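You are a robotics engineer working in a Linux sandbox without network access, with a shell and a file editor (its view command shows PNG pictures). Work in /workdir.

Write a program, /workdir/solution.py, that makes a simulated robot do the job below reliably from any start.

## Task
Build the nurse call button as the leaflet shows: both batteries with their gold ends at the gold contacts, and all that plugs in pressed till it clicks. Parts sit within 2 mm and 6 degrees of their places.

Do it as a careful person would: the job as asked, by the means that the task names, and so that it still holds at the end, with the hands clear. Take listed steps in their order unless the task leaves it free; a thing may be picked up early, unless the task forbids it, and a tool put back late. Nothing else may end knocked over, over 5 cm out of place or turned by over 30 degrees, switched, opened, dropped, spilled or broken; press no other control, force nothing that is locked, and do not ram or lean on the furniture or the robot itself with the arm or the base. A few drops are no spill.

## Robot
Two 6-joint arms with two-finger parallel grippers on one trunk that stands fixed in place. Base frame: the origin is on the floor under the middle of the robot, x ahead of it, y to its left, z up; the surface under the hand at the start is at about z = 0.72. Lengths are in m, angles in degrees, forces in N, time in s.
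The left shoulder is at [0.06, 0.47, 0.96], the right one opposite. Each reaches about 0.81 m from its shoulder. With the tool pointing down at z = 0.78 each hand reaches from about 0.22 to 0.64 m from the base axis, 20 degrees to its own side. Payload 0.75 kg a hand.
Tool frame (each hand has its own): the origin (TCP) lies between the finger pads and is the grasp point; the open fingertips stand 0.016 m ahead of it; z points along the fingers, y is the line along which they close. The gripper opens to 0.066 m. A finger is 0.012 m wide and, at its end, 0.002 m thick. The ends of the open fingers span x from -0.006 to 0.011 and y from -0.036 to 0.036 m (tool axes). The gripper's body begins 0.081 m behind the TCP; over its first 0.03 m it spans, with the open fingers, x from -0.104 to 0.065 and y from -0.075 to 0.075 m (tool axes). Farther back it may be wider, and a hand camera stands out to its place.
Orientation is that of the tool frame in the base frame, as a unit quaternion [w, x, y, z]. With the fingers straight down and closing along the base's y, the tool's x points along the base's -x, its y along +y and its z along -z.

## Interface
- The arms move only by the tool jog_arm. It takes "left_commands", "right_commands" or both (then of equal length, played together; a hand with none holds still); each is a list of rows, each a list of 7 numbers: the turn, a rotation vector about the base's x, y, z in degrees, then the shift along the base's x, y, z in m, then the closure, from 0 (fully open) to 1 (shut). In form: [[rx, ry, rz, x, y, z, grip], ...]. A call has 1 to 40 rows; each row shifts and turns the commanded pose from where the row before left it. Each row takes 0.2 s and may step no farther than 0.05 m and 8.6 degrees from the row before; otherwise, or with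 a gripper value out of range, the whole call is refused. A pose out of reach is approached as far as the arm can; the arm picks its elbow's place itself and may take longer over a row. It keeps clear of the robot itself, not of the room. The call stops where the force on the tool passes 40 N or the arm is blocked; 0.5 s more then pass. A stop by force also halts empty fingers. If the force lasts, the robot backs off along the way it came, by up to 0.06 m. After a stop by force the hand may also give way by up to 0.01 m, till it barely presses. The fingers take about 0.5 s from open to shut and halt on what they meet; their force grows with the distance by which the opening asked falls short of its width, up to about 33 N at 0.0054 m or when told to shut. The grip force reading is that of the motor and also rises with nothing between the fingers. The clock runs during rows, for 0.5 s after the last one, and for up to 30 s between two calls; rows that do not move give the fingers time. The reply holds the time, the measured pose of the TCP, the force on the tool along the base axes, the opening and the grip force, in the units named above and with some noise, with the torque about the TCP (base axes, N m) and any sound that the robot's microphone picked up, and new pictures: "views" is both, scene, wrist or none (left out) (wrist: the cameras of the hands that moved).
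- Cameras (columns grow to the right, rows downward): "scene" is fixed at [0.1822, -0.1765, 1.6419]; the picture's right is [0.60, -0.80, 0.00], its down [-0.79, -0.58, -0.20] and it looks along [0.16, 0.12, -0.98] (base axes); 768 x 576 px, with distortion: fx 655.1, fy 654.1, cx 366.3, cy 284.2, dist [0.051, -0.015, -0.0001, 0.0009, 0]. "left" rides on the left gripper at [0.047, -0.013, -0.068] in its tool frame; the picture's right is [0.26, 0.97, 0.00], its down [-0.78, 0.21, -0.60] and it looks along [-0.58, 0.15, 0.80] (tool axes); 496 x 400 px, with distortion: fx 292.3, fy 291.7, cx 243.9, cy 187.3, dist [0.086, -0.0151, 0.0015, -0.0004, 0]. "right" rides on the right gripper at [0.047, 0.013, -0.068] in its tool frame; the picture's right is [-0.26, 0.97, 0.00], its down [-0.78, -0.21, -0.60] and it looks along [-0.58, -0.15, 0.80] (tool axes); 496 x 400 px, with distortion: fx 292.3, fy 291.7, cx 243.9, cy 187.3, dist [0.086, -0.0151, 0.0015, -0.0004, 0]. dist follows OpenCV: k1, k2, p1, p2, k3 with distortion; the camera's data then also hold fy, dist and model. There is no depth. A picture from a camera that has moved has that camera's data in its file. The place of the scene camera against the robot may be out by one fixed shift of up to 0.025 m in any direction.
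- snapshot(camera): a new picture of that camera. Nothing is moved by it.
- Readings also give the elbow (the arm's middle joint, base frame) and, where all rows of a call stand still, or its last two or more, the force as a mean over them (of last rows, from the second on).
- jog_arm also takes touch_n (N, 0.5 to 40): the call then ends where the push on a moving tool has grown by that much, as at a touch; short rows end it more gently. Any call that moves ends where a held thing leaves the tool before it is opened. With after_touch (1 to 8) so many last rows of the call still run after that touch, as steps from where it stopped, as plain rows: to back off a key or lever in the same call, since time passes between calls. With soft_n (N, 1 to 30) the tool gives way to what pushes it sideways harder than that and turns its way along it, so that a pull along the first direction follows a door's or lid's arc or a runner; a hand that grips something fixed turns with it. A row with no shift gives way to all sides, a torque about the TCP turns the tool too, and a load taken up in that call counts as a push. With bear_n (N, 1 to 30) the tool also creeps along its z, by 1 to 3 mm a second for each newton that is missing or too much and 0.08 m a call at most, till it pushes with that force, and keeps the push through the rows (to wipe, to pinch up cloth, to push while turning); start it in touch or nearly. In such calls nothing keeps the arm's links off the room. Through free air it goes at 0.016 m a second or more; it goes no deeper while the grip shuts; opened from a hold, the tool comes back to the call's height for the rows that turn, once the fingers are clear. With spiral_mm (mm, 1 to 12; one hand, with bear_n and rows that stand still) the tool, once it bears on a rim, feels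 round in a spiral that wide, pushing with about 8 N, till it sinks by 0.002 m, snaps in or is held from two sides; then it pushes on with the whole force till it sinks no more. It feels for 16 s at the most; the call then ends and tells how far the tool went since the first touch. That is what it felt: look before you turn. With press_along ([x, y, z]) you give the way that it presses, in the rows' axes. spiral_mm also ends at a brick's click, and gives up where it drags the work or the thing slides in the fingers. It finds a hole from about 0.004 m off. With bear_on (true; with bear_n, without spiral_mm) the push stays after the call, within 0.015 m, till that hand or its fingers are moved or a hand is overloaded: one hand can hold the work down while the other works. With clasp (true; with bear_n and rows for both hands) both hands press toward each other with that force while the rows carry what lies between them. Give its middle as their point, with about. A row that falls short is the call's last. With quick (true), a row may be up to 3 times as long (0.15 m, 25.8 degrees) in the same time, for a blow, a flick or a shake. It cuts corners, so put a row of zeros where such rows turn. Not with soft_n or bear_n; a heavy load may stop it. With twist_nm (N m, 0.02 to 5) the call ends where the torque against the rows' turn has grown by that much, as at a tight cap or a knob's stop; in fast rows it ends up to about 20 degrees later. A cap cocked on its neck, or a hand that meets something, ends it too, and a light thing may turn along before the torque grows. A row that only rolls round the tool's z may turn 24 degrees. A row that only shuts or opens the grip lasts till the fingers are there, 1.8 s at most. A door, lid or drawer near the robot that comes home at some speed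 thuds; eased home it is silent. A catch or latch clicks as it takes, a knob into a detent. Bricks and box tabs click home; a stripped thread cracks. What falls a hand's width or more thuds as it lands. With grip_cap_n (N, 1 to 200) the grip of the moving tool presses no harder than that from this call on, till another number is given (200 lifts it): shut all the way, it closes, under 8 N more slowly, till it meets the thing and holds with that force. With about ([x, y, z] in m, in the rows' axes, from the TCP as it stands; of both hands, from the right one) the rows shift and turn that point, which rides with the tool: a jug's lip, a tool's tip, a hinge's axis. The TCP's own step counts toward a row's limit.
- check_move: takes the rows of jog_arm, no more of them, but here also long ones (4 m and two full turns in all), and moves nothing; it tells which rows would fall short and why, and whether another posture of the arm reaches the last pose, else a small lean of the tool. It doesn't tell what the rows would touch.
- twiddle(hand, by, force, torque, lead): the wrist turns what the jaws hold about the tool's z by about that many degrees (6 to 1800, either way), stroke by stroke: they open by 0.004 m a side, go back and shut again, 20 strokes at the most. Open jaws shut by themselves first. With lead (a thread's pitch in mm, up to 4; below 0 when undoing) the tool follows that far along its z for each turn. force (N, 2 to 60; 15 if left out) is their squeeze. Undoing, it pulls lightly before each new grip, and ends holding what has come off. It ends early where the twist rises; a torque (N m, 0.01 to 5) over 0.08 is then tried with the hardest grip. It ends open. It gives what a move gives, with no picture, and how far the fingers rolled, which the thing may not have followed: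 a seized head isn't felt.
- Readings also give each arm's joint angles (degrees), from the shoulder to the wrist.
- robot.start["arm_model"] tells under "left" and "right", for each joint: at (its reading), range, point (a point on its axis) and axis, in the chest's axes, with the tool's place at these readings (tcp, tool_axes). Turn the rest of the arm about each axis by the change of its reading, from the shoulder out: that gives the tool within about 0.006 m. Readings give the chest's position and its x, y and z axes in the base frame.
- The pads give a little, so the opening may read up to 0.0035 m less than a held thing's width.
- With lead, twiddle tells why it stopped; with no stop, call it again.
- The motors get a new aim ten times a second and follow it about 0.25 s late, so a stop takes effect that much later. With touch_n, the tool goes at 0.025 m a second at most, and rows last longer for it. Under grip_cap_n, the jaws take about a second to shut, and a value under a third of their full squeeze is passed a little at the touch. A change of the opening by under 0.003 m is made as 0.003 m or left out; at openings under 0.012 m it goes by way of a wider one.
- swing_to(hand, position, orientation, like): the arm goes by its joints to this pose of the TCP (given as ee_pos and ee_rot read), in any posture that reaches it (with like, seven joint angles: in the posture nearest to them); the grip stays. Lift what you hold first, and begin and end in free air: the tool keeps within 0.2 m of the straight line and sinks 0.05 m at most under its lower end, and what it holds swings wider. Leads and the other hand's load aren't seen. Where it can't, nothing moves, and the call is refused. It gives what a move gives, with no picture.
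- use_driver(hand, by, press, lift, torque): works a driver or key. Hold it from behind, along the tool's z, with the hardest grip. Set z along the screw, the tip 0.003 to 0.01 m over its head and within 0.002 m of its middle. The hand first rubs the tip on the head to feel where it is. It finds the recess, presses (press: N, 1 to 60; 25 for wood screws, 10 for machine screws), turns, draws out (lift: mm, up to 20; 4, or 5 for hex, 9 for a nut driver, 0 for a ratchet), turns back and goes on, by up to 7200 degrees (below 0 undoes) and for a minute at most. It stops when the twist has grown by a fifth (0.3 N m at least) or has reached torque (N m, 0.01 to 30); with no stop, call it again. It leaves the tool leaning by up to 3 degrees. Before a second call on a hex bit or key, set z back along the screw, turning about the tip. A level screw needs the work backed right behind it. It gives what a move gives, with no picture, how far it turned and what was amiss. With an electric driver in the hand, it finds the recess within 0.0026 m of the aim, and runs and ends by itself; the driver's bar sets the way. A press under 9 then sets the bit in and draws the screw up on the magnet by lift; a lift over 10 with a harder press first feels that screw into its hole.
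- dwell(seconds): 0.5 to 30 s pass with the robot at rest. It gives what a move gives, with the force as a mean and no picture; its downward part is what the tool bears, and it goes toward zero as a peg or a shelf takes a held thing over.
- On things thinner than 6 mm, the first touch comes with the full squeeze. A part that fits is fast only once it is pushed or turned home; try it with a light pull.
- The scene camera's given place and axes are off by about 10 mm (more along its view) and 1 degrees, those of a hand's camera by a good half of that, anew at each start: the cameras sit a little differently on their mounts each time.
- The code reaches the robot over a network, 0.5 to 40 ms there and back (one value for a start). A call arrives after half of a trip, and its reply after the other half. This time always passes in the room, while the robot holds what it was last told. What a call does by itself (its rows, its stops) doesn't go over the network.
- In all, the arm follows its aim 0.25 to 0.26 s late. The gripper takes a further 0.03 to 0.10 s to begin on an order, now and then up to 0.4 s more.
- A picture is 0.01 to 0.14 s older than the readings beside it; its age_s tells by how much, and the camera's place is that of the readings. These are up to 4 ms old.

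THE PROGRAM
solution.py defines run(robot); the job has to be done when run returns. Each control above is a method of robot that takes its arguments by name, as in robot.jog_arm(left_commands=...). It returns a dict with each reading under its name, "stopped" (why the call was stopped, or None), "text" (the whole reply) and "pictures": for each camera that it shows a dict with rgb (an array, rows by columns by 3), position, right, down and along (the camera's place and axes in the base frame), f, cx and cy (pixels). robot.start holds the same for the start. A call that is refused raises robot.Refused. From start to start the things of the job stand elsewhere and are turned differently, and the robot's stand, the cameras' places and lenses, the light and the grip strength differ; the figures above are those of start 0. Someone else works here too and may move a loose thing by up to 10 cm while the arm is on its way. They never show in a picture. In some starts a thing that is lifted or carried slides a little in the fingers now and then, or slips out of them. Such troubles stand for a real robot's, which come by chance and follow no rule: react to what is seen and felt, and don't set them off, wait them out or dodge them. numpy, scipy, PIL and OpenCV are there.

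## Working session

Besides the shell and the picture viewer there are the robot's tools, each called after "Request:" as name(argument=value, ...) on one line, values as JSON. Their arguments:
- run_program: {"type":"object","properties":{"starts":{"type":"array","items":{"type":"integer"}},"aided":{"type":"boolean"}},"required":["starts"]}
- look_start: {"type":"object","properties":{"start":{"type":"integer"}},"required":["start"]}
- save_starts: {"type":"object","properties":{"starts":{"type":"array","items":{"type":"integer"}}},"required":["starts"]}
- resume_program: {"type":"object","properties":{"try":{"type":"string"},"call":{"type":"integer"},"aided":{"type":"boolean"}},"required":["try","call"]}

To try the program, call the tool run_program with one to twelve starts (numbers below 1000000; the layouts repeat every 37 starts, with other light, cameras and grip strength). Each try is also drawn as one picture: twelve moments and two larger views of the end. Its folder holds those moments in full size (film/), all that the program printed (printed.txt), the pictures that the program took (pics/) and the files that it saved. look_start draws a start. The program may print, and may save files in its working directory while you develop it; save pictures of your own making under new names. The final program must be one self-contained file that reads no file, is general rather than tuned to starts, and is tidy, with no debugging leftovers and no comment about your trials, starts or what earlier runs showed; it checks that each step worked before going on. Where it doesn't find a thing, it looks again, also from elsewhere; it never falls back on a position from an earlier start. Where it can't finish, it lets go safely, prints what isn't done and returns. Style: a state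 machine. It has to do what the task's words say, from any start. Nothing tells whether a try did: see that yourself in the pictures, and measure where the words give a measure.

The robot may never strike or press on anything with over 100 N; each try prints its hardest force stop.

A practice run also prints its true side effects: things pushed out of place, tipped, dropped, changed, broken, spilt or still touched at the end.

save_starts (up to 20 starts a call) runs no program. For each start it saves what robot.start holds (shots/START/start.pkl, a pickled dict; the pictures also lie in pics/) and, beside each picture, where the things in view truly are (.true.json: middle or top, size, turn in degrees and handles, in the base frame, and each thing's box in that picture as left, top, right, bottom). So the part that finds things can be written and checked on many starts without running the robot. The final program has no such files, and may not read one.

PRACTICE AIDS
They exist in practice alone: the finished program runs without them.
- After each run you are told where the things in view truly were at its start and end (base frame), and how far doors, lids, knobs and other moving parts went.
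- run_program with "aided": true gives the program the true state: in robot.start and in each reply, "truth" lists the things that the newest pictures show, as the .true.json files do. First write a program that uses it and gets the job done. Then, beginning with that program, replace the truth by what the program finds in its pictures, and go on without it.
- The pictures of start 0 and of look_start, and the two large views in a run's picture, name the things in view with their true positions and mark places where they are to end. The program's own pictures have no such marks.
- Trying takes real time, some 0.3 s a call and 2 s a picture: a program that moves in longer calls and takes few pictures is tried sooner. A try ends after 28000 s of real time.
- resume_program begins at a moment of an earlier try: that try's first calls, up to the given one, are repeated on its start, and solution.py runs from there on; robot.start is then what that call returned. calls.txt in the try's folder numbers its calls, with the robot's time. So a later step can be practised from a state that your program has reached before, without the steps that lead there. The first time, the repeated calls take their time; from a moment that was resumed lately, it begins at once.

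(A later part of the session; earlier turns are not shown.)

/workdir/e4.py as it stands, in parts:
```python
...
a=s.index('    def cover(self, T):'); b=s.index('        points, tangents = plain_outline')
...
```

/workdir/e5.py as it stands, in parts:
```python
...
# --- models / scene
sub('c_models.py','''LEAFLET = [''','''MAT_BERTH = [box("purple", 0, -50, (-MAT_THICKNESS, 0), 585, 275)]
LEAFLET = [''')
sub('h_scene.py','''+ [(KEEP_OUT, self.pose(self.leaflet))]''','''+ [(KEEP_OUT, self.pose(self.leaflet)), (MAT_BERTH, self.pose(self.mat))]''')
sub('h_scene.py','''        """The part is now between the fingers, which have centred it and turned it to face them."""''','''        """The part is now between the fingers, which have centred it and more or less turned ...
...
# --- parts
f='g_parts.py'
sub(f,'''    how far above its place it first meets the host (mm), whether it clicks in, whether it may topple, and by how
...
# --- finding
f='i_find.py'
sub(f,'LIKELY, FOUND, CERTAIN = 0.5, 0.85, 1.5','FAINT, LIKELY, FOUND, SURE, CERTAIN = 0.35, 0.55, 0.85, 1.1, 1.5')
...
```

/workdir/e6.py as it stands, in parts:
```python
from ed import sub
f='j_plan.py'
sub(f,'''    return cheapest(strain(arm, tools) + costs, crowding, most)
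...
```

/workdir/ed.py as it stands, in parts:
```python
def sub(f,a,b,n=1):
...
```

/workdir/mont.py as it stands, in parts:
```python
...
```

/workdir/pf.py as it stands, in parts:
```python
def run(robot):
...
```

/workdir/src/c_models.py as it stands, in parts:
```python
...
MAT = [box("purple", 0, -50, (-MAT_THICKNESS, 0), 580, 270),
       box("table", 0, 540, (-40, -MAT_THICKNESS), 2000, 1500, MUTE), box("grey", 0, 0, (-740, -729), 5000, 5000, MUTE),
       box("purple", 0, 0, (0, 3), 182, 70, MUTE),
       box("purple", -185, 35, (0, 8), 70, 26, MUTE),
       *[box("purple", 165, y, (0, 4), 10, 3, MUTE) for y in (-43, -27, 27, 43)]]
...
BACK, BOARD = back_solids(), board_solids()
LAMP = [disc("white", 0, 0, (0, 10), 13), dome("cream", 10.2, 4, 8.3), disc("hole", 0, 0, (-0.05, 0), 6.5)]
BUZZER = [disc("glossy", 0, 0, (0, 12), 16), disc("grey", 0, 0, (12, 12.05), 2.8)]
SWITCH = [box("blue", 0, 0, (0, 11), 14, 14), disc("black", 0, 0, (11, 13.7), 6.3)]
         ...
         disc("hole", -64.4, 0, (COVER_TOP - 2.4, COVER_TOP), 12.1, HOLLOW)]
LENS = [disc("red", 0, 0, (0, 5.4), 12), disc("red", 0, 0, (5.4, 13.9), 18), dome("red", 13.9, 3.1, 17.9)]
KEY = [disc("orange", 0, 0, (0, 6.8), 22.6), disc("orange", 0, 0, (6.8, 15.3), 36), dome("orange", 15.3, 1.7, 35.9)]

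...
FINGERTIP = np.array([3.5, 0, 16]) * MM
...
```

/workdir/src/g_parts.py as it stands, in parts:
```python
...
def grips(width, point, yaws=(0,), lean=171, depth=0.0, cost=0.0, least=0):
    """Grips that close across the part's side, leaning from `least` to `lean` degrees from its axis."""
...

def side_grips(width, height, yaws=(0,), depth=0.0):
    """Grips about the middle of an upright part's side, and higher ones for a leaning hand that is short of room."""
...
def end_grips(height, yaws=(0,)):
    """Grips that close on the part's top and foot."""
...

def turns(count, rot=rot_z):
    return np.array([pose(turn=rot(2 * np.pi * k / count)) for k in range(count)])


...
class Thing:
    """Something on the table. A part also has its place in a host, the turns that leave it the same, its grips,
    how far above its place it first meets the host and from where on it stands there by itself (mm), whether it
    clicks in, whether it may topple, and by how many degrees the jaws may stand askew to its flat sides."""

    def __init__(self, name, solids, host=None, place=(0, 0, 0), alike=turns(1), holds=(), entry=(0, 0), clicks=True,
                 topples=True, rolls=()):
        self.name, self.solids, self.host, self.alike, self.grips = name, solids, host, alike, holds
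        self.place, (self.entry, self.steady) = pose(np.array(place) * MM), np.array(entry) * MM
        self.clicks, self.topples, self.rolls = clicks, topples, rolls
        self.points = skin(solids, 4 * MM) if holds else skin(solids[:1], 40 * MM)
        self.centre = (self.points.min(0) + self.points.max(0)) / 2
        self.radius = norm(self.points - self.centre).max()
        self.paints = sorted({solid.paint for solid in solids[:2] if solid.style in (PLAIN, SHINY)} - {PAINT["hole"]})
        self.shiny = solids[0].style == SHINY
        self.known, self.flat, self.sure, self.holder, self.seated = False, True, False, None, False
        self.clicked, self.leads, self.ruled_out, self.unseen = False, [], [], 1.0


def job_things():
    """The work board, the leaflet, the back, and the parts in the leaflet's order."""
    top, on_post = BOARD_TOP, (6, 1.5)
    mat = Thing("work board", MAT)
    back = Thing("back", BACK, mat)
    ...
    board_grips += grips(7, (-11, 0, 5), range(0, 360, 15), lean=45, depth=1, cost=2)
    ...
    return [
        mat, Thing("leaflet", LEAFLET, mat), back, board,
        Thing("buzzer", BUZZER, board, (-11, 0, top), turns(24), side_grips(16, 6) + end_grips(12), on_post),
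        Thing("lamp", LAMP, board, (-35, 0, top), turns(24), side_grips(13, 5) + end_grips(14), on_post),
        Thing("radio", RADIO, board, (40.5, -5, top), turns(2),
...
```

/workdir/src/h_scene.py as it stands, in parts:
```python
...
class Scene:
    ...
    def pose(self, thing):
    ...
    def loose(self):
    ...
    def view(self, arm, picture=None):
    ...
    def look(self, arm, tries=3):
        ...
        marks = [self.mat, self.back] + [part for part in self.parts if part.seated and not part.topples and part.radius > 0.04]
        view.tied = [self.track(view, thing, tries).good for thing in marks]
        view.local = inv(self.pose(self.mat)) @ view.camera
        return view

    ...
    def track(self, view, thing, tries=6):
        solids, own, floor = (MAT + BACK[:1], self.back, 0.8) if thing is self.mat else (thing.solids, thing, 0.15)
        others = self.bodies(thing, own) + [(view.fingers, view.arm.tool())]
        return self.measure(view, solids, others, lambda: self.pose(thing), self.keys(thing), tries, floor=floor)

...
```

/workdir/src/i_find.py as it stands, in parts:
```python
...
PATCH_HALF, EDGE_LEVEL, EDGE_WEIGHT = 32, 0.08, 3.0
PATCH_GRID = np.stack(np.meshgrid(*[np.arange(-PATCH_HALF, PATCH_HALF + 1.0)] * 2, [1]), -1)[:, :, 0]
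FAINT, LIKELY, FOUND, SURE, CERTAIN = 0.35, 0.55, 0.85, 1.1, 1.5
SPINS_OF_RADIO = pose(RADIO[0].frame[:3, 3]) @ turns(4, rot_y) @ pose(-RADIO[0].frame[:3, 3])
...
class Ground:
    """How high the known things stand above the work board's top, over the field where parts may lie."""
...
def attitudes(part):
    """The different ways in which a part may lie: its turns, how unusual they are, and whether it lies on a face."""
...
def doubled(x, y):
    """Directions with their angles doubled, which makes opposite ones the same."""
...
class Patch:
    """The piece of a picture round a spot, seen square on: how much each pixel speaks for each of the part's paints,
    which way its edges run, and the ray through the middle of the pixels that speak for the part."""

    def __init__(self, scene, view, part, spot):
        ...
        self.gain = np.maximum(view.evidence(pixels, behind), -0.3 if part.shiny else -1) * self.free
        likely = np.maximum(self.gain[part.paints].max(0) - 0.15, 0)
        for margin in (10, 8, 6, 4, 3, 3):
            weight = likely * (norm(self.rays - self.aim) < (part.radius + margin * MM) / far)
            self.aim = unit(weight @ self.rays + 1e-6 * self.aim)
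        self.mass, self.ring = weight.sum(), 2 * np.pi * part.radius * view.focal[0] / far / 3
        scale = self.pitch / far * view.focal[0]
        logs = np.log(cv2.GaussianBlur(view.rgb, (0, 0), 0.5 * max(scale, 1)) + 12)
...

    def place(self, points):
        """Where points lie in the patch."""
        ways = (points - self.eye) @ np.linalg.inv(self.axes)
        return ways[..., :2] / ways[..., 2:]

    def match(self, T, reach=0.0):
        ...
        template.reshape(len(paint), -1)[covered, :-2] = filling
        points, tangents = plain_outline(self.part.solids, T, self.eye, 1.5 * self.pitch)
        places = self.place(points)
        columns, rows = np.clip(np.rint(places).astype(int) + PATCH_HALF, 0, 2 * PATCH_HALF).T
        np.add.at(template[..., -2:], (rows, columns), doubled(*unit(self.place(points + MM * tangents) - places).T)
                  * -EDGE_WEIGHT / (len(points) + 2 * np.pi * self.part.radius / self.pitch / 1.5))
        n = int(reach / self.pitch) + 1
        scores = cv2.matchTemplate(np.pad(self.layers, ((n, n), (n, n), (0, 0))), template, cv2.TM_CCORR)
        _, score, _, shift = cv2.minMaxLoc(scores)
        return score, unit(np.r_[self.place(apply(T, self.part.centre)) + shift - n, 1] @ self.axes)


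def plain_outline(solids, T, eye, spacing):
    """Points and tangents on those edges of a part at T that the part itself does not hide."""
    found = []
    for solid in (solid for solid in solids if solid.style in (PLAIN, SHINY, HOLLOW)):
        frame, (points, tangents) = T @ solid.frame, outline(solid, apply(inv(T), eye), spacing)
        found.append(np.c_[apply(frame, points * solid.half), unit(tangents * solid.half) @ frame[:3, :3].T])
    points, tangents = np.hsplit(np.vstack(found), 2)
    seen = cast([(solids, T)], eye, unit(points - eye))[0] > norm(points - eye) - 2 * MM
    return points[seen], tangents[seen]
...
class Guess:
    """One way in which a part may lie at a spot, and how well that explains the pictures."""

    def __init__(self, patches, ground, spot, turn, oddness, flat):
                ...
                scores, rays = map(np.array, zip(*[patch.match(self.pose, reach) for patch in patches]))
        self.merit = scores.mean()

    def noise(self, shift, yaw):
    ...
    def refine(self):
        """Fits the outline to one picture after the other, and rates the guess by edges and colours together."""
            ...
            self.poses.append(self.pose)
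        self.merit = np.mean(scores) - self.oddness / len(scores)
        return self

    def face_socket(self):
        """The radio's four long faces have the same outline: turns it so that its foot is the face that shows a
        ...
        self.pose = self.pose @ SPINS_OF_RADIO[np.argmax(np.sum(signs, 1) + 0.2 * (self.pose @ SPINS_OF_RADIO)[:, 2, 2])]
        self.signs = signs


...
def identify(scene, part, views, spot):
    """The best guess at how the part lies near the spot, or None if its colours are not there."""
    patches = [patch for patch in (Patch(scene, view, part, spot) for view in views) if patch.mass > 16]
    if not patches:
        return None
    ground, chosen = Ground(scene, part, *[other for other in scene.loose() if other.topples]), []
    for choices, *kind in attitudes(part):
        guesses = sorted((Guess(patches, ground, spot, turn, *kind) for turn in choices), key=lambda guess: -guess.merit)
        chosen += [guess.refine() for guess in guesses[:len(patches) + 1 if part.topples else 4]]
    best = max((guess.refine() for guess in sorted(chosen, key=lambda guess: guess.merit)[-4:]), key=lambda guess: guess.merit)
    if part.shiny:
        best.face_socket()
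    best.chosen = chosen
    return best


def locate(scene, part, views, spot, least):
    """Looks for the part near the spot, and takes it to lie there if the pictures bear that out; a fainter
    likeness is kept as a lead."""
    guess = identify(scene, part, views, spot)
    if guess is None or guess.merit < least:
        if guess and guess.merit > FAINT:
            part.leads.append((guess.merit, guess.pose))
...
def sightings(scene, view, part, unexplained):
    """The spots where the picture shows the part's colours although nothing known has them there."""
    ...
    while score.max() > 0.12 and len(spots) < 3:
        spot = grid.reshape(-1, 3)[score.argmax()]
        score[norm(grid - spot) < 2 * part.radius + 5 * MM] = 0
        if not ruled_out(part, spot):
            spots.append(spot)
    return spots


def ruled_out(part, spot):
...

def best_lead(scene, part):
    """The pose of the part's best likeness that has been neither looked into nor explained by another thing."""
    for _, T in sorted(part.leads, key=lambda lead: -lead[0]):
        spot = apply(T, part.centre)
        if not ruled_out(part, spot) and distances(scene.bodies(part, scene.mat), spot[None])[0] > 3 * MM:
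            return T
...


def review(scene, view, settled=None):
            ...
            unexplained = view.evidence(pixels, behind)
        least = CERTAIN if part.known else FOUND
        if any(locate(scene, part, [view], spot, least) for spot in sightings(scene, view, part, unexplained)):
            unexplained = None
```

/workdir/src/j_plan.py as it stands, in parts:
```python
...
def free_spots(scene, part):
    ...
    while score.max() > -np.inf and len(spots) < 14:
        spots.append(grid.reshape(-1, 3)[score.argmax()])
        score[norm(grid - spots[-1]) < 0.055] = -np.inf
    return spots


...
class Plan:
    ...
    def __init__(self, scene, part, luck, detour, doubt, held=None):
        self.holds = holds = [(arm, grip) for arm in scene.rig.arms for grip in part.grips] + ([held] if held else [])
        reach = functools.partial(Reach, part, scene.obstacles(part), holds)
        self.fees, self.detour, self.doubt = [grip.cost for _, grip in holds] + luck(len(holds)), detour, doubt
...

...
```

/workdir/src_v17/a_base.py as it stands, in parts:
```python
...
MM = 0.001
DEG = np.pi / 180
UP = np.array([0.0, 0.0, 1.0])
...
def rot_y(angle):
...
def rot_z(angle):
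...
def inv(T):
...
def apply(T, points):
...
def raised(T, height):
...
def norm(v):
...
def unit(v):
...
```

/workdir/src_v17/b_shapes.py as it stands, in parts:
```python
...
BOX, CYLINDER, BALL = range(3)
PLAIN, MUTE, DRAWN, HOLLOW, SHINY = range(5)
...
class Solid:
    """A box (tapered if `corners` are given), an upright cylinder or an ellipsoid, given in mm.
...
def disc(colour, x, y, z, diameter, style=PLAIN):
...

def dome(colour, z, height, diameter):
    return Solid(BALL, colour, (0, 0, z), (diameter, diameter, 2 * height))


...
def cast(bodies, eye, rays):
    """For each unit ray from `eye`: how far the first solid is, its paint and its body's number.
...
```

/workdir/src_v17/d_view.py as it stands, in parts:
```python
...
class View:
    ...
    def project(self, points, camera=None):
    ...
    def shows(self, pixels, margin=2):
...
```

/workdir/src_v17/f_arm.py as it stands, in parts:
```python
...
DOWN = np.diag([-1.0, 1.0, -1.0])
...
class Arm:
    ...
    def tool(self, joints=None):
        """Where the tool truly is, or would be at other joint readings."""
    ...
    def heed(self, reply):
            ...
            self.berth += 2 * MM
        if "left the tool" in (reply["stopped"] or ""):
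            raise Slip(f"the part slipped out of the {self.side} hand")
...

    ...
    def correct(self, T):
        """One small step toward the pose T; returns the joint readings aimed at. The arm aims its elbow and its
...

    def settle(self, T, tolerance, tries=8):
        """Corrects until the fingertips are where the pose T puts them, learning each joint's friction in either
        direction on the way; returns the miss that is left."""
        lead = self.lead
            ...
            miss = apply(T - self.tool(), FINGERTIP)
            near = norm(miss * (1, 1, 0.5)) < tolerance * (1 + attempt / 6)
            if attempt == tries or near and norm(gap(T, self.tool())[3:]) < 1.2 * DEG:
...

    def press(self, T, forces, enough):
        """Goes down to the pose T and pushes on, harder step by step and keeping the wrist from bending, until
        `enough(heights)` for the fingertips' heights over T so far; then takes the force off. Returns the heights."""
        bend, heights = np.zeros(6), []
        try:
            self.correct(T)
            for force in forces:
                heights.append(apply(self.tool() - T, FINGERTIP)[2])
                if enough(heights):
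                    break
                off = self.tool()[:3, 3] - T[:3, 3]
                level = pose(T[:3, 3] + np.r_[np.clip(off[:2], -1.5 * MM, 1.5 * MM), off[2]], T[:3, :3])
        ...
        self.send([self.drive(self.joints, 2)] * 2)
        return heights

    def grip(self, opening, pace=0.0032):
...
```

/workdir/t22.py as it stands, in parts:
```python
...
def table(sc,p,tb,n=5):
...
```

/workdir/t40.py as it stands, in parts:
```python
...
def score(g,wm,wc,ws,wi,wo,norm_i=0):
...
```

```bash
cd /workdir && cp -r src src_v18 && cat t41.py && cat t28.py | head -50 && cat har.py
```

```text
import pickle, numpy as np, itertools, collections
R=[(c,o) for c,o in pickle.load(open('t39.pkl','rb')) if o]
def ok(c,g): return abs(g['tilt']-c[4])<25
R=[(c,o) for c,o in R if any(ok(c,g) for g in o)]
X=[]
for c,o in R:
    X.append((np.array([[g['merit'],np.mean([A[2].max() for m,A,ns,ni in g['F']]),np.mean([A[2,2:5,2:5].max() for m,A,ns,ni in g['F']]),np.mean([ni for m,A,ns,ni in g['F']]),np.mean([A[1].max()/ns for m,A,ns,ni in g['F']]),np.mean([A[0].max() for m,A,ns,ni in g['F']]),np.mean([m for m,A,ns,ni in g['F']]),g['odd']/len(g['F']),np.mean([ns for m,A,ns,ni in g['F']])] for g in o]),np.array([ok(c,g) for g in o])))
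from scipy.optimize import minimize
def loss(w,mask):
    w=w*mask; L=0
    for x,y in X:
        s=x@w; s-=s.max(); e=np.exp(s); L-=np.log(e[y].sum()/e.sum()+1e-3)
    return L+.002*(w**2).sum()
names='merit imax inear ni sil col m0 odd ns'.split()
for use in ([0],[0,1,3],[0,2,3],[0,1,3,7],[0,1,3,8],[1,3,4,5,7],[0,1,3,4,5,7],list(range(9))):
    mask=np.zeros(9); mask[use]=1; w0=np.zeros(9); w0[0]=5;w0[4]=5
    r=minimize(loss,w0,args=(mask,)); w=r.x*mask
    bad=[(c[0][:3]+c[0][9:],c[1],c[2],round(c[4]),round(o[np.argmax(x@w)]['tilt'])) for (c,o),(x,y) in zip(R,X) if not y[np.argmax(x@w)]]
    print(round(r.fun,1),{names[i]:round(w[i],1) for i in use},len(bad),bad if len(bad)<9 else '')
from har import *
import multiprocessing as mp
# re-run identify on logged records: true ones (with errors) and false ones
NM=[t.name for t in job_things()]
def cases():
    out=[]; rng=np.random.default_rng(0)
    for run in [r for r in RUNS if r.startswith(('015','016')) and os.path.exists(f'runs/{r}/shots.pkl')]:
        S,I=load(run); per={}
        for k,r in enumerate(I):
            name=NM[r['part']]
            if r['merit'] is None or name not in r['truth'] or 'back' not in r['truth'] or 2 not in r['poses']: continue
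            b=r['truth']['back'][0]; U=pose((*b['centre'][:2],.729),rot_z(b['yaw']*DEG)); M=r['poses'][2]@inv(U)
            t=min(r['truth'][name],key=lambda t:norm(apply(M,t['centre'])-r['spot'])); c=apply(M,t['centre']); d=norm((c-r['spot'])[:2]); rad=job_things()[r['part']].radius if 0 else RAD[r['part']]
            far=norm(apply(inv(r['poses'][0]),c)-r['views'][0][1][:3,3])
            if d<.008+.4*rad:
                odd=t['tilt']>5 and name!='battery' or c[2]<r['poses'][0][2,3]+.003
                kind=('odd' if odd else 'flat')+('3' if len(r['views'])>1 else 'N' if far<.175+rad else 'F')
            elif d>.03+rad and r['merit']>.45: kind='false'
            else: continue
            per.setdefault((name,kind),[]).append((run,k,name,kind,c,t['tilt']))
        for (name,kind),L in per.items():
            n=5 if kind.startswith('odd') else 6 if kind=='false' else 1
            out+=[L[i] for i in sorted(rng.permutation(len(L))[:n])]
    return out
RAD=[t.radius for t in job_things()]
def work(c):
    run,k,name,kind,true,tl=c; r=load(run)[1][k]; job,sc=scene_for(run,r); p=sc.things[r['part']]
    V=[view_for(run,job,*v) for v in r['views']]; t=time.process_time(); g=identify(sc,p,V,r['spot']); t=time.process_time()-t
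    if g is None: return c,None,None,None,t,None
    e=(apply(g.pose,p.centre)-true)/MM; a=tilt(g.pose)/DEG
    da=0 if name=='battery' else abs(a-tl) if name!='radio' or len(V)>1 else min(abs(a%90-tl%90),90-abs(a%90-tl%90))
    return c,g.merit,e,da,t,g.pose
if __name__=='__main__':
    if not os.path.exists('t28c.pkl'): pickle.dump(cases(),open('t28c.pkl','wb'))
    C=pickle.load(open('t28c.pkl','rb')); C=[c for c in C if len(sys.argv)<3 or c[2] in sys.argv[2:]]
    with mp.Pool(2) as P: R_=P.map(work,C,8)
    pickle.dump(R_,open(f't28_{sys.argv[1]}.pkl','wb'))
    for name in dict.fromkeys(NM):
        line=[]
        for kind in ('flatF','flatN','flat3','oddF','oddN','odd3','false'):
            L=[r for r in R_ if r[0][2:4]==(name,kind)]
            if not L: continue
            m=np.array([-1 if r[1] is None else r[1] for r in L])
            if kind=='false': line.append('false n%d >.5:%d >.85:%d'%(len(L),(m>.5).sum(),(m>.85).sum())); continue
            ok=sum(r[1] is not None and norm(r[2][:2])<3.5 and abs(r[2][2])<4 and r[3]<12 for r in L)
            line.append('%s %d/%d m%.2f,%.2f'%(kind,ok,len(L),*np.percentile(m,(10,50))))
        if line: print(name[:7].ljust(7),' | '.join(line),'%.1fs'%np.mean([r[4] for r in R_ if r[0][2]==name]))
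from dev import *
from cal4 import shots2
class R: pass
_jobs={}
_runs={}
def load(run):
    if run not in _runs: _runs[run]=shots2(run)
    return _runs[run]
def scene_for(run,rec):
    """A Scene as it was at a record (IDS or SHOTS entry)."""
    r=R(); r.start=pickle.load(open('shots/0/start.pkl','rb')); job=Job(r); sc=job.scene
    P=rec['poses']; sc.begin(P[0]); sc.leaflet.place=inv(P[0])@P[1]
    for i,T in P.items():
        if i>=2: sc.put(sc.things[i],T,spread(1,1))
    for i in rec['seated']: sc.things[i].seated=True
    return job,sc
def view_for(run,job,n,local=None):
    S,I=load(run); s=S[n]; sc=job.scene; v=View(picture(s['file'])); v.n=n
    arm=v.arm=job.rig.arms[s['side']=='right']; sc.belief.value[arm.mount]=inv(s['tool'])@s['camera']
    v.local=inv(s['poses'][0])@s['camera'] if local is None else local
    v.camera=sc.pose(sc.mat)@v.local; v.fingers=finger_solids(s['gap']); tool=v.camera@inv(sc.belief.value[arm.mount])
    v.hide([(v.fingers,tool)]); v.read_colours(sc.bodies(),s['purple']); v.hide([(v.fingers,tool),(LEAFLET,sc.pose(sc.leaflet))]); v.tool=tool
    return v
def true_place(rec,sc,name):
    b=rec['truth']['back'][0]; U=pose((*b['centre'][:2],.729),rot_z(b['yaw']*DEG))
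    return [(apply(sc.pose(sc.back)@inv(U),t['centre']),t['tilt'],t['yaw']-b['yaw']) for t in rec['truth'].get(name,[])]
def crop(v,c,r,size=150,draw_=None):
    px=v.project(c); w=max(int(r*v.focal[0]/norm(c-v.camera[:3,3])),8); s=size/(2*w)
    M=np.array([[s,0,size/2-s*px[0]],[0,s,size/2-s*px[1]]]); im=cv2.warpAffine(v.rgb[...,::-1],M,(size,size),flags=cv2.INTER_CUBIC)
    im=(255*(im/np.percentile(v.rgb,99.5)).clip(0,1)**.7).astype(np.uint8).copy()
    if draw_:
        e=Edges(v,[draw_[0]],draw_[1],3)
        if len(e.points):
            o,g=e.search(v,2)
            for p,ok in zip(e.pixels,(abs(o)<1.2)&(g>.15)): q=M@np.r_[p,1]; cv2.circle(im,(int(q[0]*16),int(q[1]*16)),12,(0,255,0) if ok else (0,0,255),-1,cv2.LINE_AA,4)
    return im
def label(im,*t):
    for k,x in enumerate(t): cv2.putText(im,x,(2,11+12*k),0,.38,(0,255,255),1,cv2.LINE_AA)
    return im
def sheet(ims,cols,f='v/a.png'):
    ims=list(ims); ims+= [0*ims[0]]*(-len(ims)%cols)
    if os.path.exists(f): os.remove(f)
    cv2.imwrite(f,np.vstack([np.hstack(ims[i:i+cols]) for i in range(0,len(ims),cols)]))
RUNS=sorted(r for r in os.listdir('runs') if r>='012')
```

```bash
cd /workdir && cat t39.py; cat dev.py
```

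```text
from har import *
import multiprocessing as mp
NM=[t.name for t in job_things()]; RAD=[t.radius for t in job_things()]
def cases():
    out=[]; rng=np.random.default_rng(0)
    for run in [r for r in RUNS if r>='013' and os.path.exists(f'runs/{r}/shots.pkl')]:
        try: S,I=load(run)
        except Exception: continue
        per={}
        for k,r in enumerate(I):
            name=NM[r['part']]
            if name not in('lens','key','lamp','buzzer','switch') or r['merit'] is None or name not in r['truth'] or 'back' not in r['truth'] or 2 not in r['poses']: continue
            b=r['truth']['back'][0]; U=pose((*b['centre'][:2],.729),rot_z(b['yaw']*DEG)); M=r['poses'][2]@inv(U)
            t=r['truth'][name][0]; c=apply(M,t['centre']); d=norm((c-r['spot'])[:2]); rad=RAD[r['part']]
            far=norm(apply(inv(r['poses'][0]),c)-r['views'][0][1][:3,3])
            if d>.008+.4*rad or far>.19+rad: continue
            per.setdefault((name,round(t['tilt']/30),len(r['views'])),[]).append((run,k,name,c,t['tilt']))
        for (name,tl,nv),L in per.items():
            n=(6 if tl else 3 if nv>1 else 1 if name in('lens','key','lamp') or rng.random()<.3 else 0)
            out+=[L[i] for i in sorted(rng.permutation(len(L))[:n])]
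    return out
def feats(patch,T):
    part=patch.part; paint=cast([(part.solids,T)],patch.eye,patch.rays)[1]; covered=(paint>=0)&patch.free; tm=np.zeros_like(patch.layers)
    tm.reshape(len(paint),-1)[covered,:-2]=(paint[covered,None]==part.paints)*2/(covered.sum()+patch.mass+20)
    points,tang=plain_outline(part.solids,T,patch.eye,1.5*patch.pitch); pl=patch.place(points); c,r=np.clip(np.rint(pl).astype(int)+PATCH_HALF,0,2*PATCH_HALF).T
    inner=cv2.erode((paint>=0).reshape(tm.shape[:2]).astype(np.uint8),np.ones((5,5),np.uint8))[r,c]>0
    D=-doubled(*unit(patch.place(points+MM*tang)-pl).T); ring=2*np.pi*part.radius/patch.pitch/1.5; n=3; P=np.pad(patch.layers,((n,n),(n,n),(0,0))); out=[cv2.matchTemplate(P,tm,cv2.TM_CCORR)]
    for sel in (~inner,inner):
        t=np.zeros_like(tm); np.add.at(t[...,-2:],(r[sel],c[sel]),D[sel]/ring); out.append(cv2.matchTemplate(P,t,cv2.TM_CCORR))
    return np.array(out),(~inner).sum()/ring,inner.sum()/ring
def work(c):
    run,k,name,true,tl=c; r=load(run)[1][k]; job,sc=scene_for(run,r); p=sc.things[r['part']]
    V=[view_for(run,job,*v) for v in r['views']]; g=identify(sc,p,V,r['spot']); out=[]
    for ch in (g.chosen if g else []):
        F=[]
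        for patch,T in zip(ch.patches,ch.poses): F.append((patch.match(T)[0],*feats(patch,T)))
        out.append(dict(merit=ch.merit,odd=ch.oddness,sure=ch.sure,tilt=tilt(ch.pose)/DEG,err=(apply(ch.pose,p.centre)-true)/MM,F=F))
    return c,out
if __name__=='__main__':
    C=cases(); print(len(C))
    with mp.Pool(2) as P: R_=P.map(work,C,8)
    pickle.dump(R_,open('t39.pkl','wb'))
import glob,json,pickle,sys,time,os
for f in sorted(glob.glob('/workdir/src/[a-y]_*.py')): exec(compile(open(f).read(),f,'exec'))
from mont import mont
import kin
np.set_printoptions(precision=2,suppress=True,linewidth=170)
def draw(view,targets,others,s=1,box_=None,allpts=False):
    im=view.rgb[...,::-1]; im=(255*(im/max(np.percentile(im,99.7),1)).clip(0,1)**.7).astype(np.uint8)
    x0,y0,x1,y1=box_ or (0,0,view.width,view.height)
    im=cv2.resize(im[y0:y1,x0:x1],None,fx=s,fy=s,interpolation=cv2.INTER_CUBIC)
    def put(p,c):
        for q in p:
            q=(q-(x0,y0)+.5)*s-.5; cv2.circle(im,(int(q[0]*16),int(q[1]*16)),12 if s>1.5 else 8,c,-1,cv2.LINE_AA,4)
    if allpts:
        for solids,T in targets:
            for so in solids:
                p,_=outline(so,apply(inv(T),view.camera[:3,3]),allpts*MM); put(view.project(apply(T@so.frame,p*so.half)),(0,255,255))
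        return im
    e=Edges(view,targets,others,3)
    if len(e.points):
        p=e.pixels; o,g=e.search(view,2); ok=(abs(o)<1.2)&(g>.15)
        put(p[ok],(0,255,0)); put(p[~ok],(0,0,255))
    return im

info=lambda a,b: np.linalg.inv(spread(a,b))
def around(view,T,w):
    u,v=np.clip(view.project(T[:3,3]).astype(int),w,(view.width-w,view.height-w)); return (u-w,v-w,u+w,v+w)
np.set_printoptions(threshold=200)
def picture(f):
    p=json.load(open(f+'.json')); p['rgb']=cv2.imread(f+'.png')[...,::-1]; return p
def shots(run):
    S=pickle.load(open(f'/workdir/runs/{run}/shots.pkl','rb')); F=sorted([f[:-4] for f in glob.glob(f'/workdir/runs/{run}/pics/*.png') if '/000_' not in f],key=lambda f:int(f.split('/')[-1].split('_')[0])); k=0
    for s in S:
        if s['call']==0: s['file']=f"/workdir/runs/{run}/pics/000_{s['side']}"
        else: s['file']=F[k]; k+=1
    return S
def shot(s):
    v=View(picture(s['file'])); v.camera=s['camera']; v.fingers=(finger_solids(s['gap']),s['tool']); v.hide([v.fingers]); return v
def gam(v,box_=None,s=1): return draw(v,[],[],s,box_,allpts=1)
def rectify(v,U,x0,x1,y0,y1,s,z=0):
    X,Y=np.meshgrid(np.arange(x0,x1,1/s),np.arange(y1,y0,-1/s)); P=apply(U,np.stack([X,Y,0*X+z],-1)*MM); px=v.project(P)
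    im=v.sample(px)*(v.shows(px,0)&((P-v.camera[:3,3])@v.camera[:3,2]>0))[...,None]; im=(255*(im[...,::-1]/np.percentile(v.rgb,99.5)).clip(0,1)**.7).astype(np.uint8).copy()
    st=50 if s<3 else 10
    for x in range(int(np.ceil(x0/st))*st,x1,st): cv2.line(im,(int((x-x0)*s),0),(int((x-x0)*s),6),(0,255,255)); cv2.putText(im,str(x),(int((x-x0)*s)-12,17),0,.35,(0,255,255))
    for y in range(int(np.ceil(y0/st))*st,y1,st): cv2.line(im,(0,int((y1-y)*s)),(6,int((y1-y)*s)),(0,255,255)); cv2.putText(im,str(y),(8,int((y1-y)*s)+4),0,.35,(0,255,255))
    return im
```

```bash
cd /workdir && cat > e1.py <<'EOF'
from ed import sub
# models
sub('b_shapes.py','''def dome(colour, z, height, diameter):
    return Solid(BALL, colour, (0, 0, z), (diameter, diameter, 2 * height))''','''def dome(colour, z, height, diameter, style=PLAIN):
    return Solid(BALL, colour, (0, 0, z), (diameter, diameter, 2 * height), style)''')
sub('c_models.py','''LAMP = [disc("white", 0, 0, (0, 10), 13), dome''','''LAMP = [disc("white", 0, 0, (0, 10), 12.7), dome''')
sub('c_models.py','''BUZZER = [disc("glossy", 0, 0, (0, 12), 16), disc("grey", 0, 0, (12, 12.05), 2.8)]''',
'''LAMP_IN_HAND = [disc("white", 0, 0, (0, 10), 12.7, SHINY), dome("cream", 10.2, 4, 8.3, MUTE)]
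BUZZER = [disc("glossy", 0, 0, (0, 11.7), 15.7), disc("grey", 0, 0, (11.7, 11.75), 2.8)]''')
sub('c_models.py','''(5.4, 13.9), 18), dome("red", 13.9, 3.1, 17.9)]''','''(5.4, 13.9), 17.75), dome("red", 13.9, 3.1, 17.65)]''')
sub('c_models.py','''(6.8, 15.3), 36), dome("orange", 15.3, 1.7, 35.9)]''','''(6.8, 15.3), 35.55), dome("orange", 15.3, 1.7, 35.45)]''')
# finder
sub('i_find.py','FAINT, LIKELY, FOUND, SURE, CERTAIN = 0.35, 0.55, 0.85, 1.1, 1.5','FAINT, LIKELY, PROMISING, FOUND, SURE, CERTAIN = 0.35, 0.55, 0.7, 0.85, 1.1, 1.5')
sub('i_find.py','''    """The piece of a picture round a spot, seen square on: how much each pixel speaks for each of the part's paints,
    which way its edges run, and the ray through the middle of the pixels that speak for the part."""''',
'''    """The piece of a picture round a spot, seen square on: how much each pixel speaks for each of the part's paints,
    and which way its edges run."""''')
sub('i_find.py','''        likely = np.maximum(self.gain[part.paints].max(0) - 0.15, 0)
        for margin in (10, 8, 6, 4, 3, 3):
            weight = likely * (norm(self.rays - self.aim) < (part.radius + margin * MM) / far)
            self.aim = unit(weight @ self.rays + 1e-6 * self.aim)
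        self.mass, self.ring = weight.sum(), 2 * np.pi * part.radius * view.focal[0] / far / 3
''','''        self.far, self.ring = far, 2 * np.pi * part.radius * view.focal[0] / far / 3
        self.mass = self.votes(3).sum()
''')
sub('i_find.py','''    def place(self, points):
        """Where points lie in the patch."""
        ways = (points - self.eye) @ np.linalg.inv(self.axes)
        return ways[..., :2] / ways[..., 2:]
''','''    def votes(self, margin):
        """How much each pixel speaks for the part, as far as it would reach from the aim, and `margin` mm more."""
        near = norm(self.rays - self.aim) < (self.part.radius + margin * MM) / self.far
        return np.maximum(self.gain[self.part.paints].max(0) - 0.15, 0) * near

    def centred(self):
        """The same patch, aimed at the middle of the pixels that speak for the part."""
        patch = copy.copy(self)
        for margin in (10, 8, 6, 4, 3, 3):
            votes = patch.votes(margin)
            patch.aim, patch.mass = unit(votes @ self.rays + 1e-6 * patch.aim), votes.sum()
        return patch

    def place(self, points):
        """Where points lie in the patch."""
        ways = (points - self.eye) @ np.linalg.inv(self.axes)
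        return ways[..., :2] / ways[..., 2:]

    def edges(self, T):
        """The rows and columns that the part's edges at T run through, and their doubled normals."""
        points, tangents = plain_outline(self.part.solids, T, self.eye, 1.5 * self.pitch)
        places = self.place(points)
        columns, rows = np.clip(np.rint(places).astype(int) + PATCH_HALF, 0, 2 * PATCH_HALF).T
        return rows, columns, -doubled(*unit(self.place(points + MM * tangents) - places).T)
''')
sub('i_find.py','''        points, tangents = plain_outline(self.part.solids, T, self.eye, 1.5 * self.pitch)
        places = self.place(points)
        columns, rows = np.clip(np.rint(places).astype(int) + PATCH_HALF, 0, 2 * PATCH_HALF).T
        np.add.at(template[..., -2:], (rows, columns), doubled(*unit(self.place(points + MM * tangents) - places).T)
                  * -EDGE_WEIGHT / (len(points) + 2 * np.pi * self.part.radius / self.pitch / 1.5))
''','''        rows, columns, normals = self.edges(T)
        np.add.at(template[..., -2:], (rows, columns), normals * EDGE_WEIGHT / (len(rows) + self.girth))
''')
sub('i_find.py','''        self.mass = self.votes(3).sum()
''','''        self.mass, self.girth = self.votes(3).sum(), 2 * np.pi * part.radius / self.pitch / 1.5
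''')
sub('i_find.py','''+ shift - n, 1] @ self.axes)
''','''+ shift - n, 1] @ self.axes)

    def detail(self, T):
        """How well the edges show that lie inside the part's outline at T; they tell its top from its foot."""
        covered = (cast([(self.part.solids, T)], self.eye, self.rays)[1] >= 0).reshape(self.layers.shape[:2])
        rows, columns, normals = self.edges(T)
        inner = cv2.erode(covered.astype(np.uint8), np.ones((5, 5)), borderValue=0)[rows, columns] > 0
        shown = max((self.layers[rows[inner] + i, columns[inner] + j, -2:] * normals[inner]).sum()
                    for i in (-1, 0, 1) for j in (-1, 0, 1))
        return (2 * shown - 0.25 * inner.sum()) / self.girth
''')
sub('i_find.py','''    """One way in which a part may lie at a spot, and how well that explains the pictures."""''',
'''    """One way in which a part may lie at a spot. Its merit tells how well that explains the pictures, its rank how
    it stands against other ways to lie there."""''')
sub('i_find.py','''        self.merit = scores.mean()
''','''        self.merit = self.rank = scores.mean()
''')
sub('i_find.py','''        self.merit = np.mean(scores) - self.oddness / len(scores)
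''','''        self.merit = self.rank = np.mean(scores) - self.oddness / len(scores)
        if part.topples and not part.shiny:
            self.rank += np.mean([patch.detail(T) for patch, T in zip(self.patches, self.poses)])
''')
sub('i_find.py','''        self.signs = signs
''','')
sub('i_find.py','''    patches = [patch for patch in (Patch(scene, view, part, spot) for view in views) if patch.mass > 16]
    if not patches:
        return None
    ground, chosen = Ground(scene, part, *[other for other in scene.loose() if other.topples]), []
    for choices, *kind in attitudes(part):
        guesses = sorted((Guess(patches, ground, spot, turn, *kind) for turn in choices), key=lambda guess: -guess.merit)
        chosen += [guess.refine() for guess in guesses[:len(patches) + 1 if part.topples else 4]]
    best = max((guess.refine() for guess in sorted(chosen, key=lambda guess: guess.merit)[-4:]), key=lambda guess: guess.merit)
    if part.shiny:
        best.face_socket()
    best.chosen = chosen
    return best


def locate(scene, part, views, spot, least):
    """Looks for the part near the spot, and takes it to lie there if the pictures bear that out; a fainter
    likeness is kept as a lead."""
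    guess = identify(scene, part, views, spot)
    if guess is None or guess.merit < least:
''','''    plain = [Patch(scene, view, part, spot) for view in views]
    centred = [patch.centred() for patch in plain]
    drifted = any(norm(a.aim - b.aim) * a.far > 0.5 * part.radius for a, b in zip(plain, centred))
    options = [[patch for patch in patches if patch.mass > 16] for patches in [centred, plain][:1 + drifted]]
    if not any(options):
        return None
    ground, chosen = Ground(scene, part, *[other for other in scene.loose() if other.topples]), []
    for patches, (choices, *kind) in itertools.product(filter(None, options), attitudes(part)):
        guesses = ranked(Guess(patches, ground, spot, turn, *kind) for turn in choices)
        chosen += [guess.refine() for guess in guesses[:len(patches) + 1 if part.topples else 4]]
    best = ranked(guess.refine() for guess in ranked(chosen)[:4])[0]
    if part.shiny:
        best.face_socket()
    return best


def ranked(guesses):
    return sorted(guesses, key=lambda guess: -guess.rank)


def locate(scene, part, views, spot, least, share=0):
    """Looks for the part near the spot, and takes it to lie there if the pictures bear that out and show that
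    share of it; a fainter likeness is kept as a lead."""
    guess = identify(scene, part, views, spot)
    if not guess or guess.merit < least or views[0].shows(views[0].project(apply(guess.pose, part.points))).mean() < share:
''')
sub('i_find.py','''        spot = grid.reshape(-1, 3)[score.argmax()]
        score[norm(grid - spot) < 2 * part.radius + 5 * MM] = 0
        if not ruled_out(part, spot):
            spots.append(spot)
''','''        spots.append(grid.reshape(-1, 3)[score.argmax()])
        score[norm(grid - spots[-1]) < 2 * part.radius + 5 * MM] = 0
''')
sub('i_find.py','''def best_lead(scene, part):''','''def best_lead(scene, part, least=FAINT):''')
sub('i_find.py','''    for _, T in sorted(part.leads, key=lambda lead: -lead[0]):
        spot = apply(T, part.centre)
        if not ruled_out(part, spot) and''','''    for merit, T in sorted(part.leads, key=lambda lead: -lead[0]):
        spot = apply(T, part.centre)
        if merit > least and not ruled_out(part, spot) and''')
sub('i_find.py','''        least = CERTAIN if part.known else FOUND
        if any(locate(scene, part, [view], spot, least) for spot in sightings(scene, view, part, unexplained)):
            unexplained = None''','''        for spot in sightings(scene, view, part, unexplained):
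            if locate(scene, part, [view], spot, CERTAIN if part.known else SURE if ruled_out(part, spot) else FOUND, 0.8):
                unexplained = None
                break''')
EOF
python e1.py && export OMP_NUM_THREADS=1 OPENBLAS_NUM_THREADS=1 && ls t28_*.pkl && (python t28.py v19 > t28_v19.txt 2>&1 &) ; sleep 5; cat t28_v19.txt
```

```text
t28_a.pkl
t28_b.pkl
t28_old.pkl
```

```bash
cd /workdir && for r in runs/029_*; do echo -n "$r: "; grep -E "v[0-9]+ circuit board" $r/log.txt | awk '{split($6,a,"/"); if (a[2]>=60) {n++; if ($5=="BAD") {b++; s=s" "$2":"$6}}} END {print n, b, s}' | cut -c1-330; done
```

```text
runs/029_start1: 80 12  v14:32/214 v14:74/225 v16:97/233 v17:37/223 v18:40/221 v18:83/216 v65:55/124 v66:31/86 v84:44/94 v112:70/145 v135:26/69 v136:29/62
runs/029_start11: 76 24  v40:39/101 v60:50/112 v81:59/119 v82:52/114 v210:12/84 v211:12/78 v212:14/82 v213:42/91 v214:28/90 v215:15/83 v216:0/85 v217:16/93 v218:5/101 v219:18/85 v220:7/83 v221:10/84 v244:30/92 v245:28/74 v246:0/75 v247:15/97 v248:23/73 v249:25/80 v252:37/90 v253:16/97
runs/029_start12: 94 5  v136:86/158 v146:23/63 v148:42/88 v152:24/63 v163:112/228
runs/029_start15: 47 1  v79:16/60
runs/029_start25: 152 128  v28:31/77 v40:8/256 v41:17/204 v42:12/179 v43:24/138 v44:20/175 v45:7/253 v46:13/167 v47:13/220 v49:14/101 v50:13/230 v52:16/167 v54:6/276 v59:9/248 v60:10/143 v64:12/182 v65:23/198 v66:13/273 v68:12/69 v71:12/250 v73:14/172 v74:7/267 v75:13/246 v76:23/262 v77:12/263 v78:15/284 v79:5/255 v80:18/230 v81:15/224 v82:12/226
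runs/029_start26: 81 29  v47:32/253 v48:25/250 v49:9/95 v50:4/101 v51:33/106 v52:36/97 v53:35/98 v54:39/98 v57:41/198 v58:39/140 v59:13/70 v60:38/119 v61:15/115 v62:42/109 v64:30/100 v65:40/105 v66:16/113 v67:20/127 v68:34/123 v74:35/123 v75:31/108 v76:29/106 v77:32/117 v78:50/239 v79:33/270 v80:42/316 v81:117/236 v100:45/95 v140:32/76
runs/029_start29: 56 1  v108:34/75
runs/029_start32: 67 22  v43:40/279 v44:41/265 v52:18/164 v53:37/171 v54:46/173 v55:51/166 v61:47/192 v62:45/197 v63:45/172 v64:52/196 v70:55/199 v71:51/199 v72:64/147 v73:68/166 v79:81/195 v80:66/174 v81:46/161 v82:41/175 v83:35/157 v84:34/183 v85:119/222 v86:185/262
runs/029_start33: 50  
runs/029_start7: 98 3  v104:71/163 v121:55/146 v164:48/170
```

```bash
cd /workdir && cat > e2.py <<'EOF'
from ed import sub
# arm
sub('f_arm.py','''        if "left the tool" in (reply["stopped"] or ""):''','''        if self.held and "left the tool" in (reply["stopped"] or ""):''')
sub('f_arm.py','''    def settle(self, T, tolerance, tries=8):
        """Corrects until the fingertips are where the pose T puts them, learning each joint's friction in either
        direction on the way; returns the miss that is left."""''','''    def settle(self, T, tolerance, tries=12, upward=0.25):
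        """Corrects until the fingertips are where the pose T puts them, learning each joint's friction in either
        direction on the way; returns the miss that is left. A miss in height counts by the share `upward`."""''')
sub('f_arm.py','''near = norm(miss * (1, 1, 0.5)) < tolerance * (1 + attempt / 6)''','''near = norm(miss * (1, 1, upward)) < tolerance * (1 + attempt / 6 + (attempt / 9) ** 4)''')
sub('f_arm.py','''    def press(self, T, forces, enough):
        """Goes down to the pose T and pushes on, harder step by step and keeping the wrist from bending, until
        `enough(heights)` for the fingertips' heights over T so far; then takes the force off. Returns the heights."""
        bend, heights = np.zeros(6), []
        try:
            self.correct(T)
            for force in forces:
                heights.append(apply(self.tool() - T, FINGERTIP)[2])
                if enough(heights):
                    break
''','''    def press(self, T, height, forces, enough):
        """Goes down to that height over the pose T and pushes on, harder step by step and keeping the wrist from
        bending, until the fingertips' trail about T is `enough`; then takes the force off. Returns the trail."""
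        bend, trail = np.zeros(6), np.zeros((0, 3))
        try:
            self.correct(raised(T, height))
            for force in forces:
                trail = np.vstack([trail, apply(self.tool() - T, FINGERTIP)])
                if enough(trail):
                    break
''')
sub('f_arm.py','''        return heights
''','''        return trail
''')
# parts
sub('g_parts.py','''def turns(count, rot=rot_z):''','''def presses(part, x):
    """The tool's poses, in the part's frame, that set the lowest edges of both fingertips on its top at x."""
    top = 1 - cast([(part.solids, pose())], np.array([x, part.straddle / 2, 1]), -UP[None])[0][0]
    return np.array([pose((x, 0, top), rot_z(yaw * DEG) @ rot_y(pitch * DEG) @ DOWN)
                     @ pose((3.5 * MM * np.clip(pitch / 12, -1, 1), 0, 0) - FINGERTIP)
                     for yaw in range(0, 360, 15) for pitch in range(-54, 55, 9)])


def turns(count, rot=rot_z):''')
sub('g_parts.py','''    """Something on the table. A part also has its place in a host, the turns that leave it the same, its grips,
    how far above its place it first meets the host and from where on it stands there by itself (mm), whether it
    clicks in, whether it may topple, and by how many degrees the jaws may stand askew to its flat sides."""

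    def __init__(self, name, solids, host=None, place=(0, 0, 0), alike=turns(1), holds=(), entry=(0, 0), clicks=True,
                 topples=True, rolls=()):
''','''    """Something on the table. A part has its place in a host, the turns that leave it the same and its grips, and:

    entry     how far above its place it first meets the host, and from where on it stands there by itself (mm)
    clicks    whether it clicks in
    topples   whether it may lie otherwise than upright
    rolls     by how many degrees the jaws may stand askew to its flat sides
    straddle  how far apart the fingertips are that press it home (mm)
    in_hand   its solids as they show between the fingers
    lends     the grips by which its host can be taken once it is in
    """

    def __init__(self, name, solids, host=None, place=(0, 0, 0), alike=turns(1), holds=(), entry=(0, 0), clicks=True,
                 topples=True, rolls=(), straddle=8, in_hand=None, lends=()):
''')
sub('g_parts.py','''        self.clicks, self.topples, self.rolls = clicks, topples, rolls
''','''        self.clicks, self.topples, self.rolls = clicks, topples, rolls
        self.straddle, self.in_hand, self.lends = straddle * MM, in_hand or solids, lends
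''')
sub('g_parts.py','''        self.known, self.flat, self.sure, self.holder, self.seated = False, True, False, None, False
        self.clicked, self.leads, self.ruled_out, self.unseen = False, [], [], 1.0
''','''        self.known = self.sure = self.sought = self.seated = self.clicked = self.doubted = False
        self.flat, self.holder, self.leads, self.ruled_out, self.unseen, self.setbacks = True, None, [], [], 1.0, 0
''')
sub('g_parts.py','BOARD_TOP, (6, 1.5)','BOARD_TOP, (6, 4.3)')
sub('g_parts.py','''side_grips(16, 6) + end_grips(12), on_post),''','''side_grips(16, 6) + end_grips(12), on_post,
              lends=grips(16, (-11, 0, top + 6), range(0, 360, 15), lean=45, cost=2)),''')
sub('g_parts.py','''side_grips(13, 5) + end_grips(14), on_post),''','''side_grips(13, 5) + end_grips(14), on_post,
              straddle=4.5, in_hand=LAMP_IN_HAND),''')
# scene
sub('h_scene.py','''        view.tied = [self.track(view, thing, tries).good for thing in marks]
''','''        fits = [self.track(view, thing, tries) for thing in marks]
        for thing, result in zip(marks, fits):
            thing.doubted |= not thing.clicks and result.expected >= 60 and result.support < 0.3
        view.tied = any(result.good for result in fits)
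''')
sub('h_scene.py','''        solids, own, floor = (MAT + BACK[:1], self.back, 0.8) if thing is self.mat else (thing.solids, thing, 0.15)
''','''        solids = thing.in_hand if thing.holder else thing.solids
        solids, own, floor = (MAT + BACK[:1], self.back, 0.8) if thing is self.mat else (solids, thing, 0.15)
''')
# plan
sub('j_plan.py','''        self.holds = holds = [(arm, grip) for arm in scene.rig.arms for grip in part.grips] + ([held] if held else [])
''','''        lent = [grip for other in scene.parts if other.seated and other.host is part for grip in other.lends]
        self.holds = holds = list(itertools.product(scene.rig.arms, part.grips + lent)) + ([held] if held else [])
''')
EOF
python e2.py; grep -n "tied" src/*.py devlog.py; cat t28_v19.txt
```

```text
src/h_scene.py:93:        """A new picture, tied to the work board, the back and the circuit board on it."""
src/h_scene.py:99:        view.tied = any(result.good for result in fits)
src/k_job.py:68:            tied = 0
src/k_job.py:71:                if any(view.tied):
src/k_job.py:72:                    tied, votes = tied + 1, votes + leaflet_votes(scene, view)
src/k_job.py:75:            if not tied:
```

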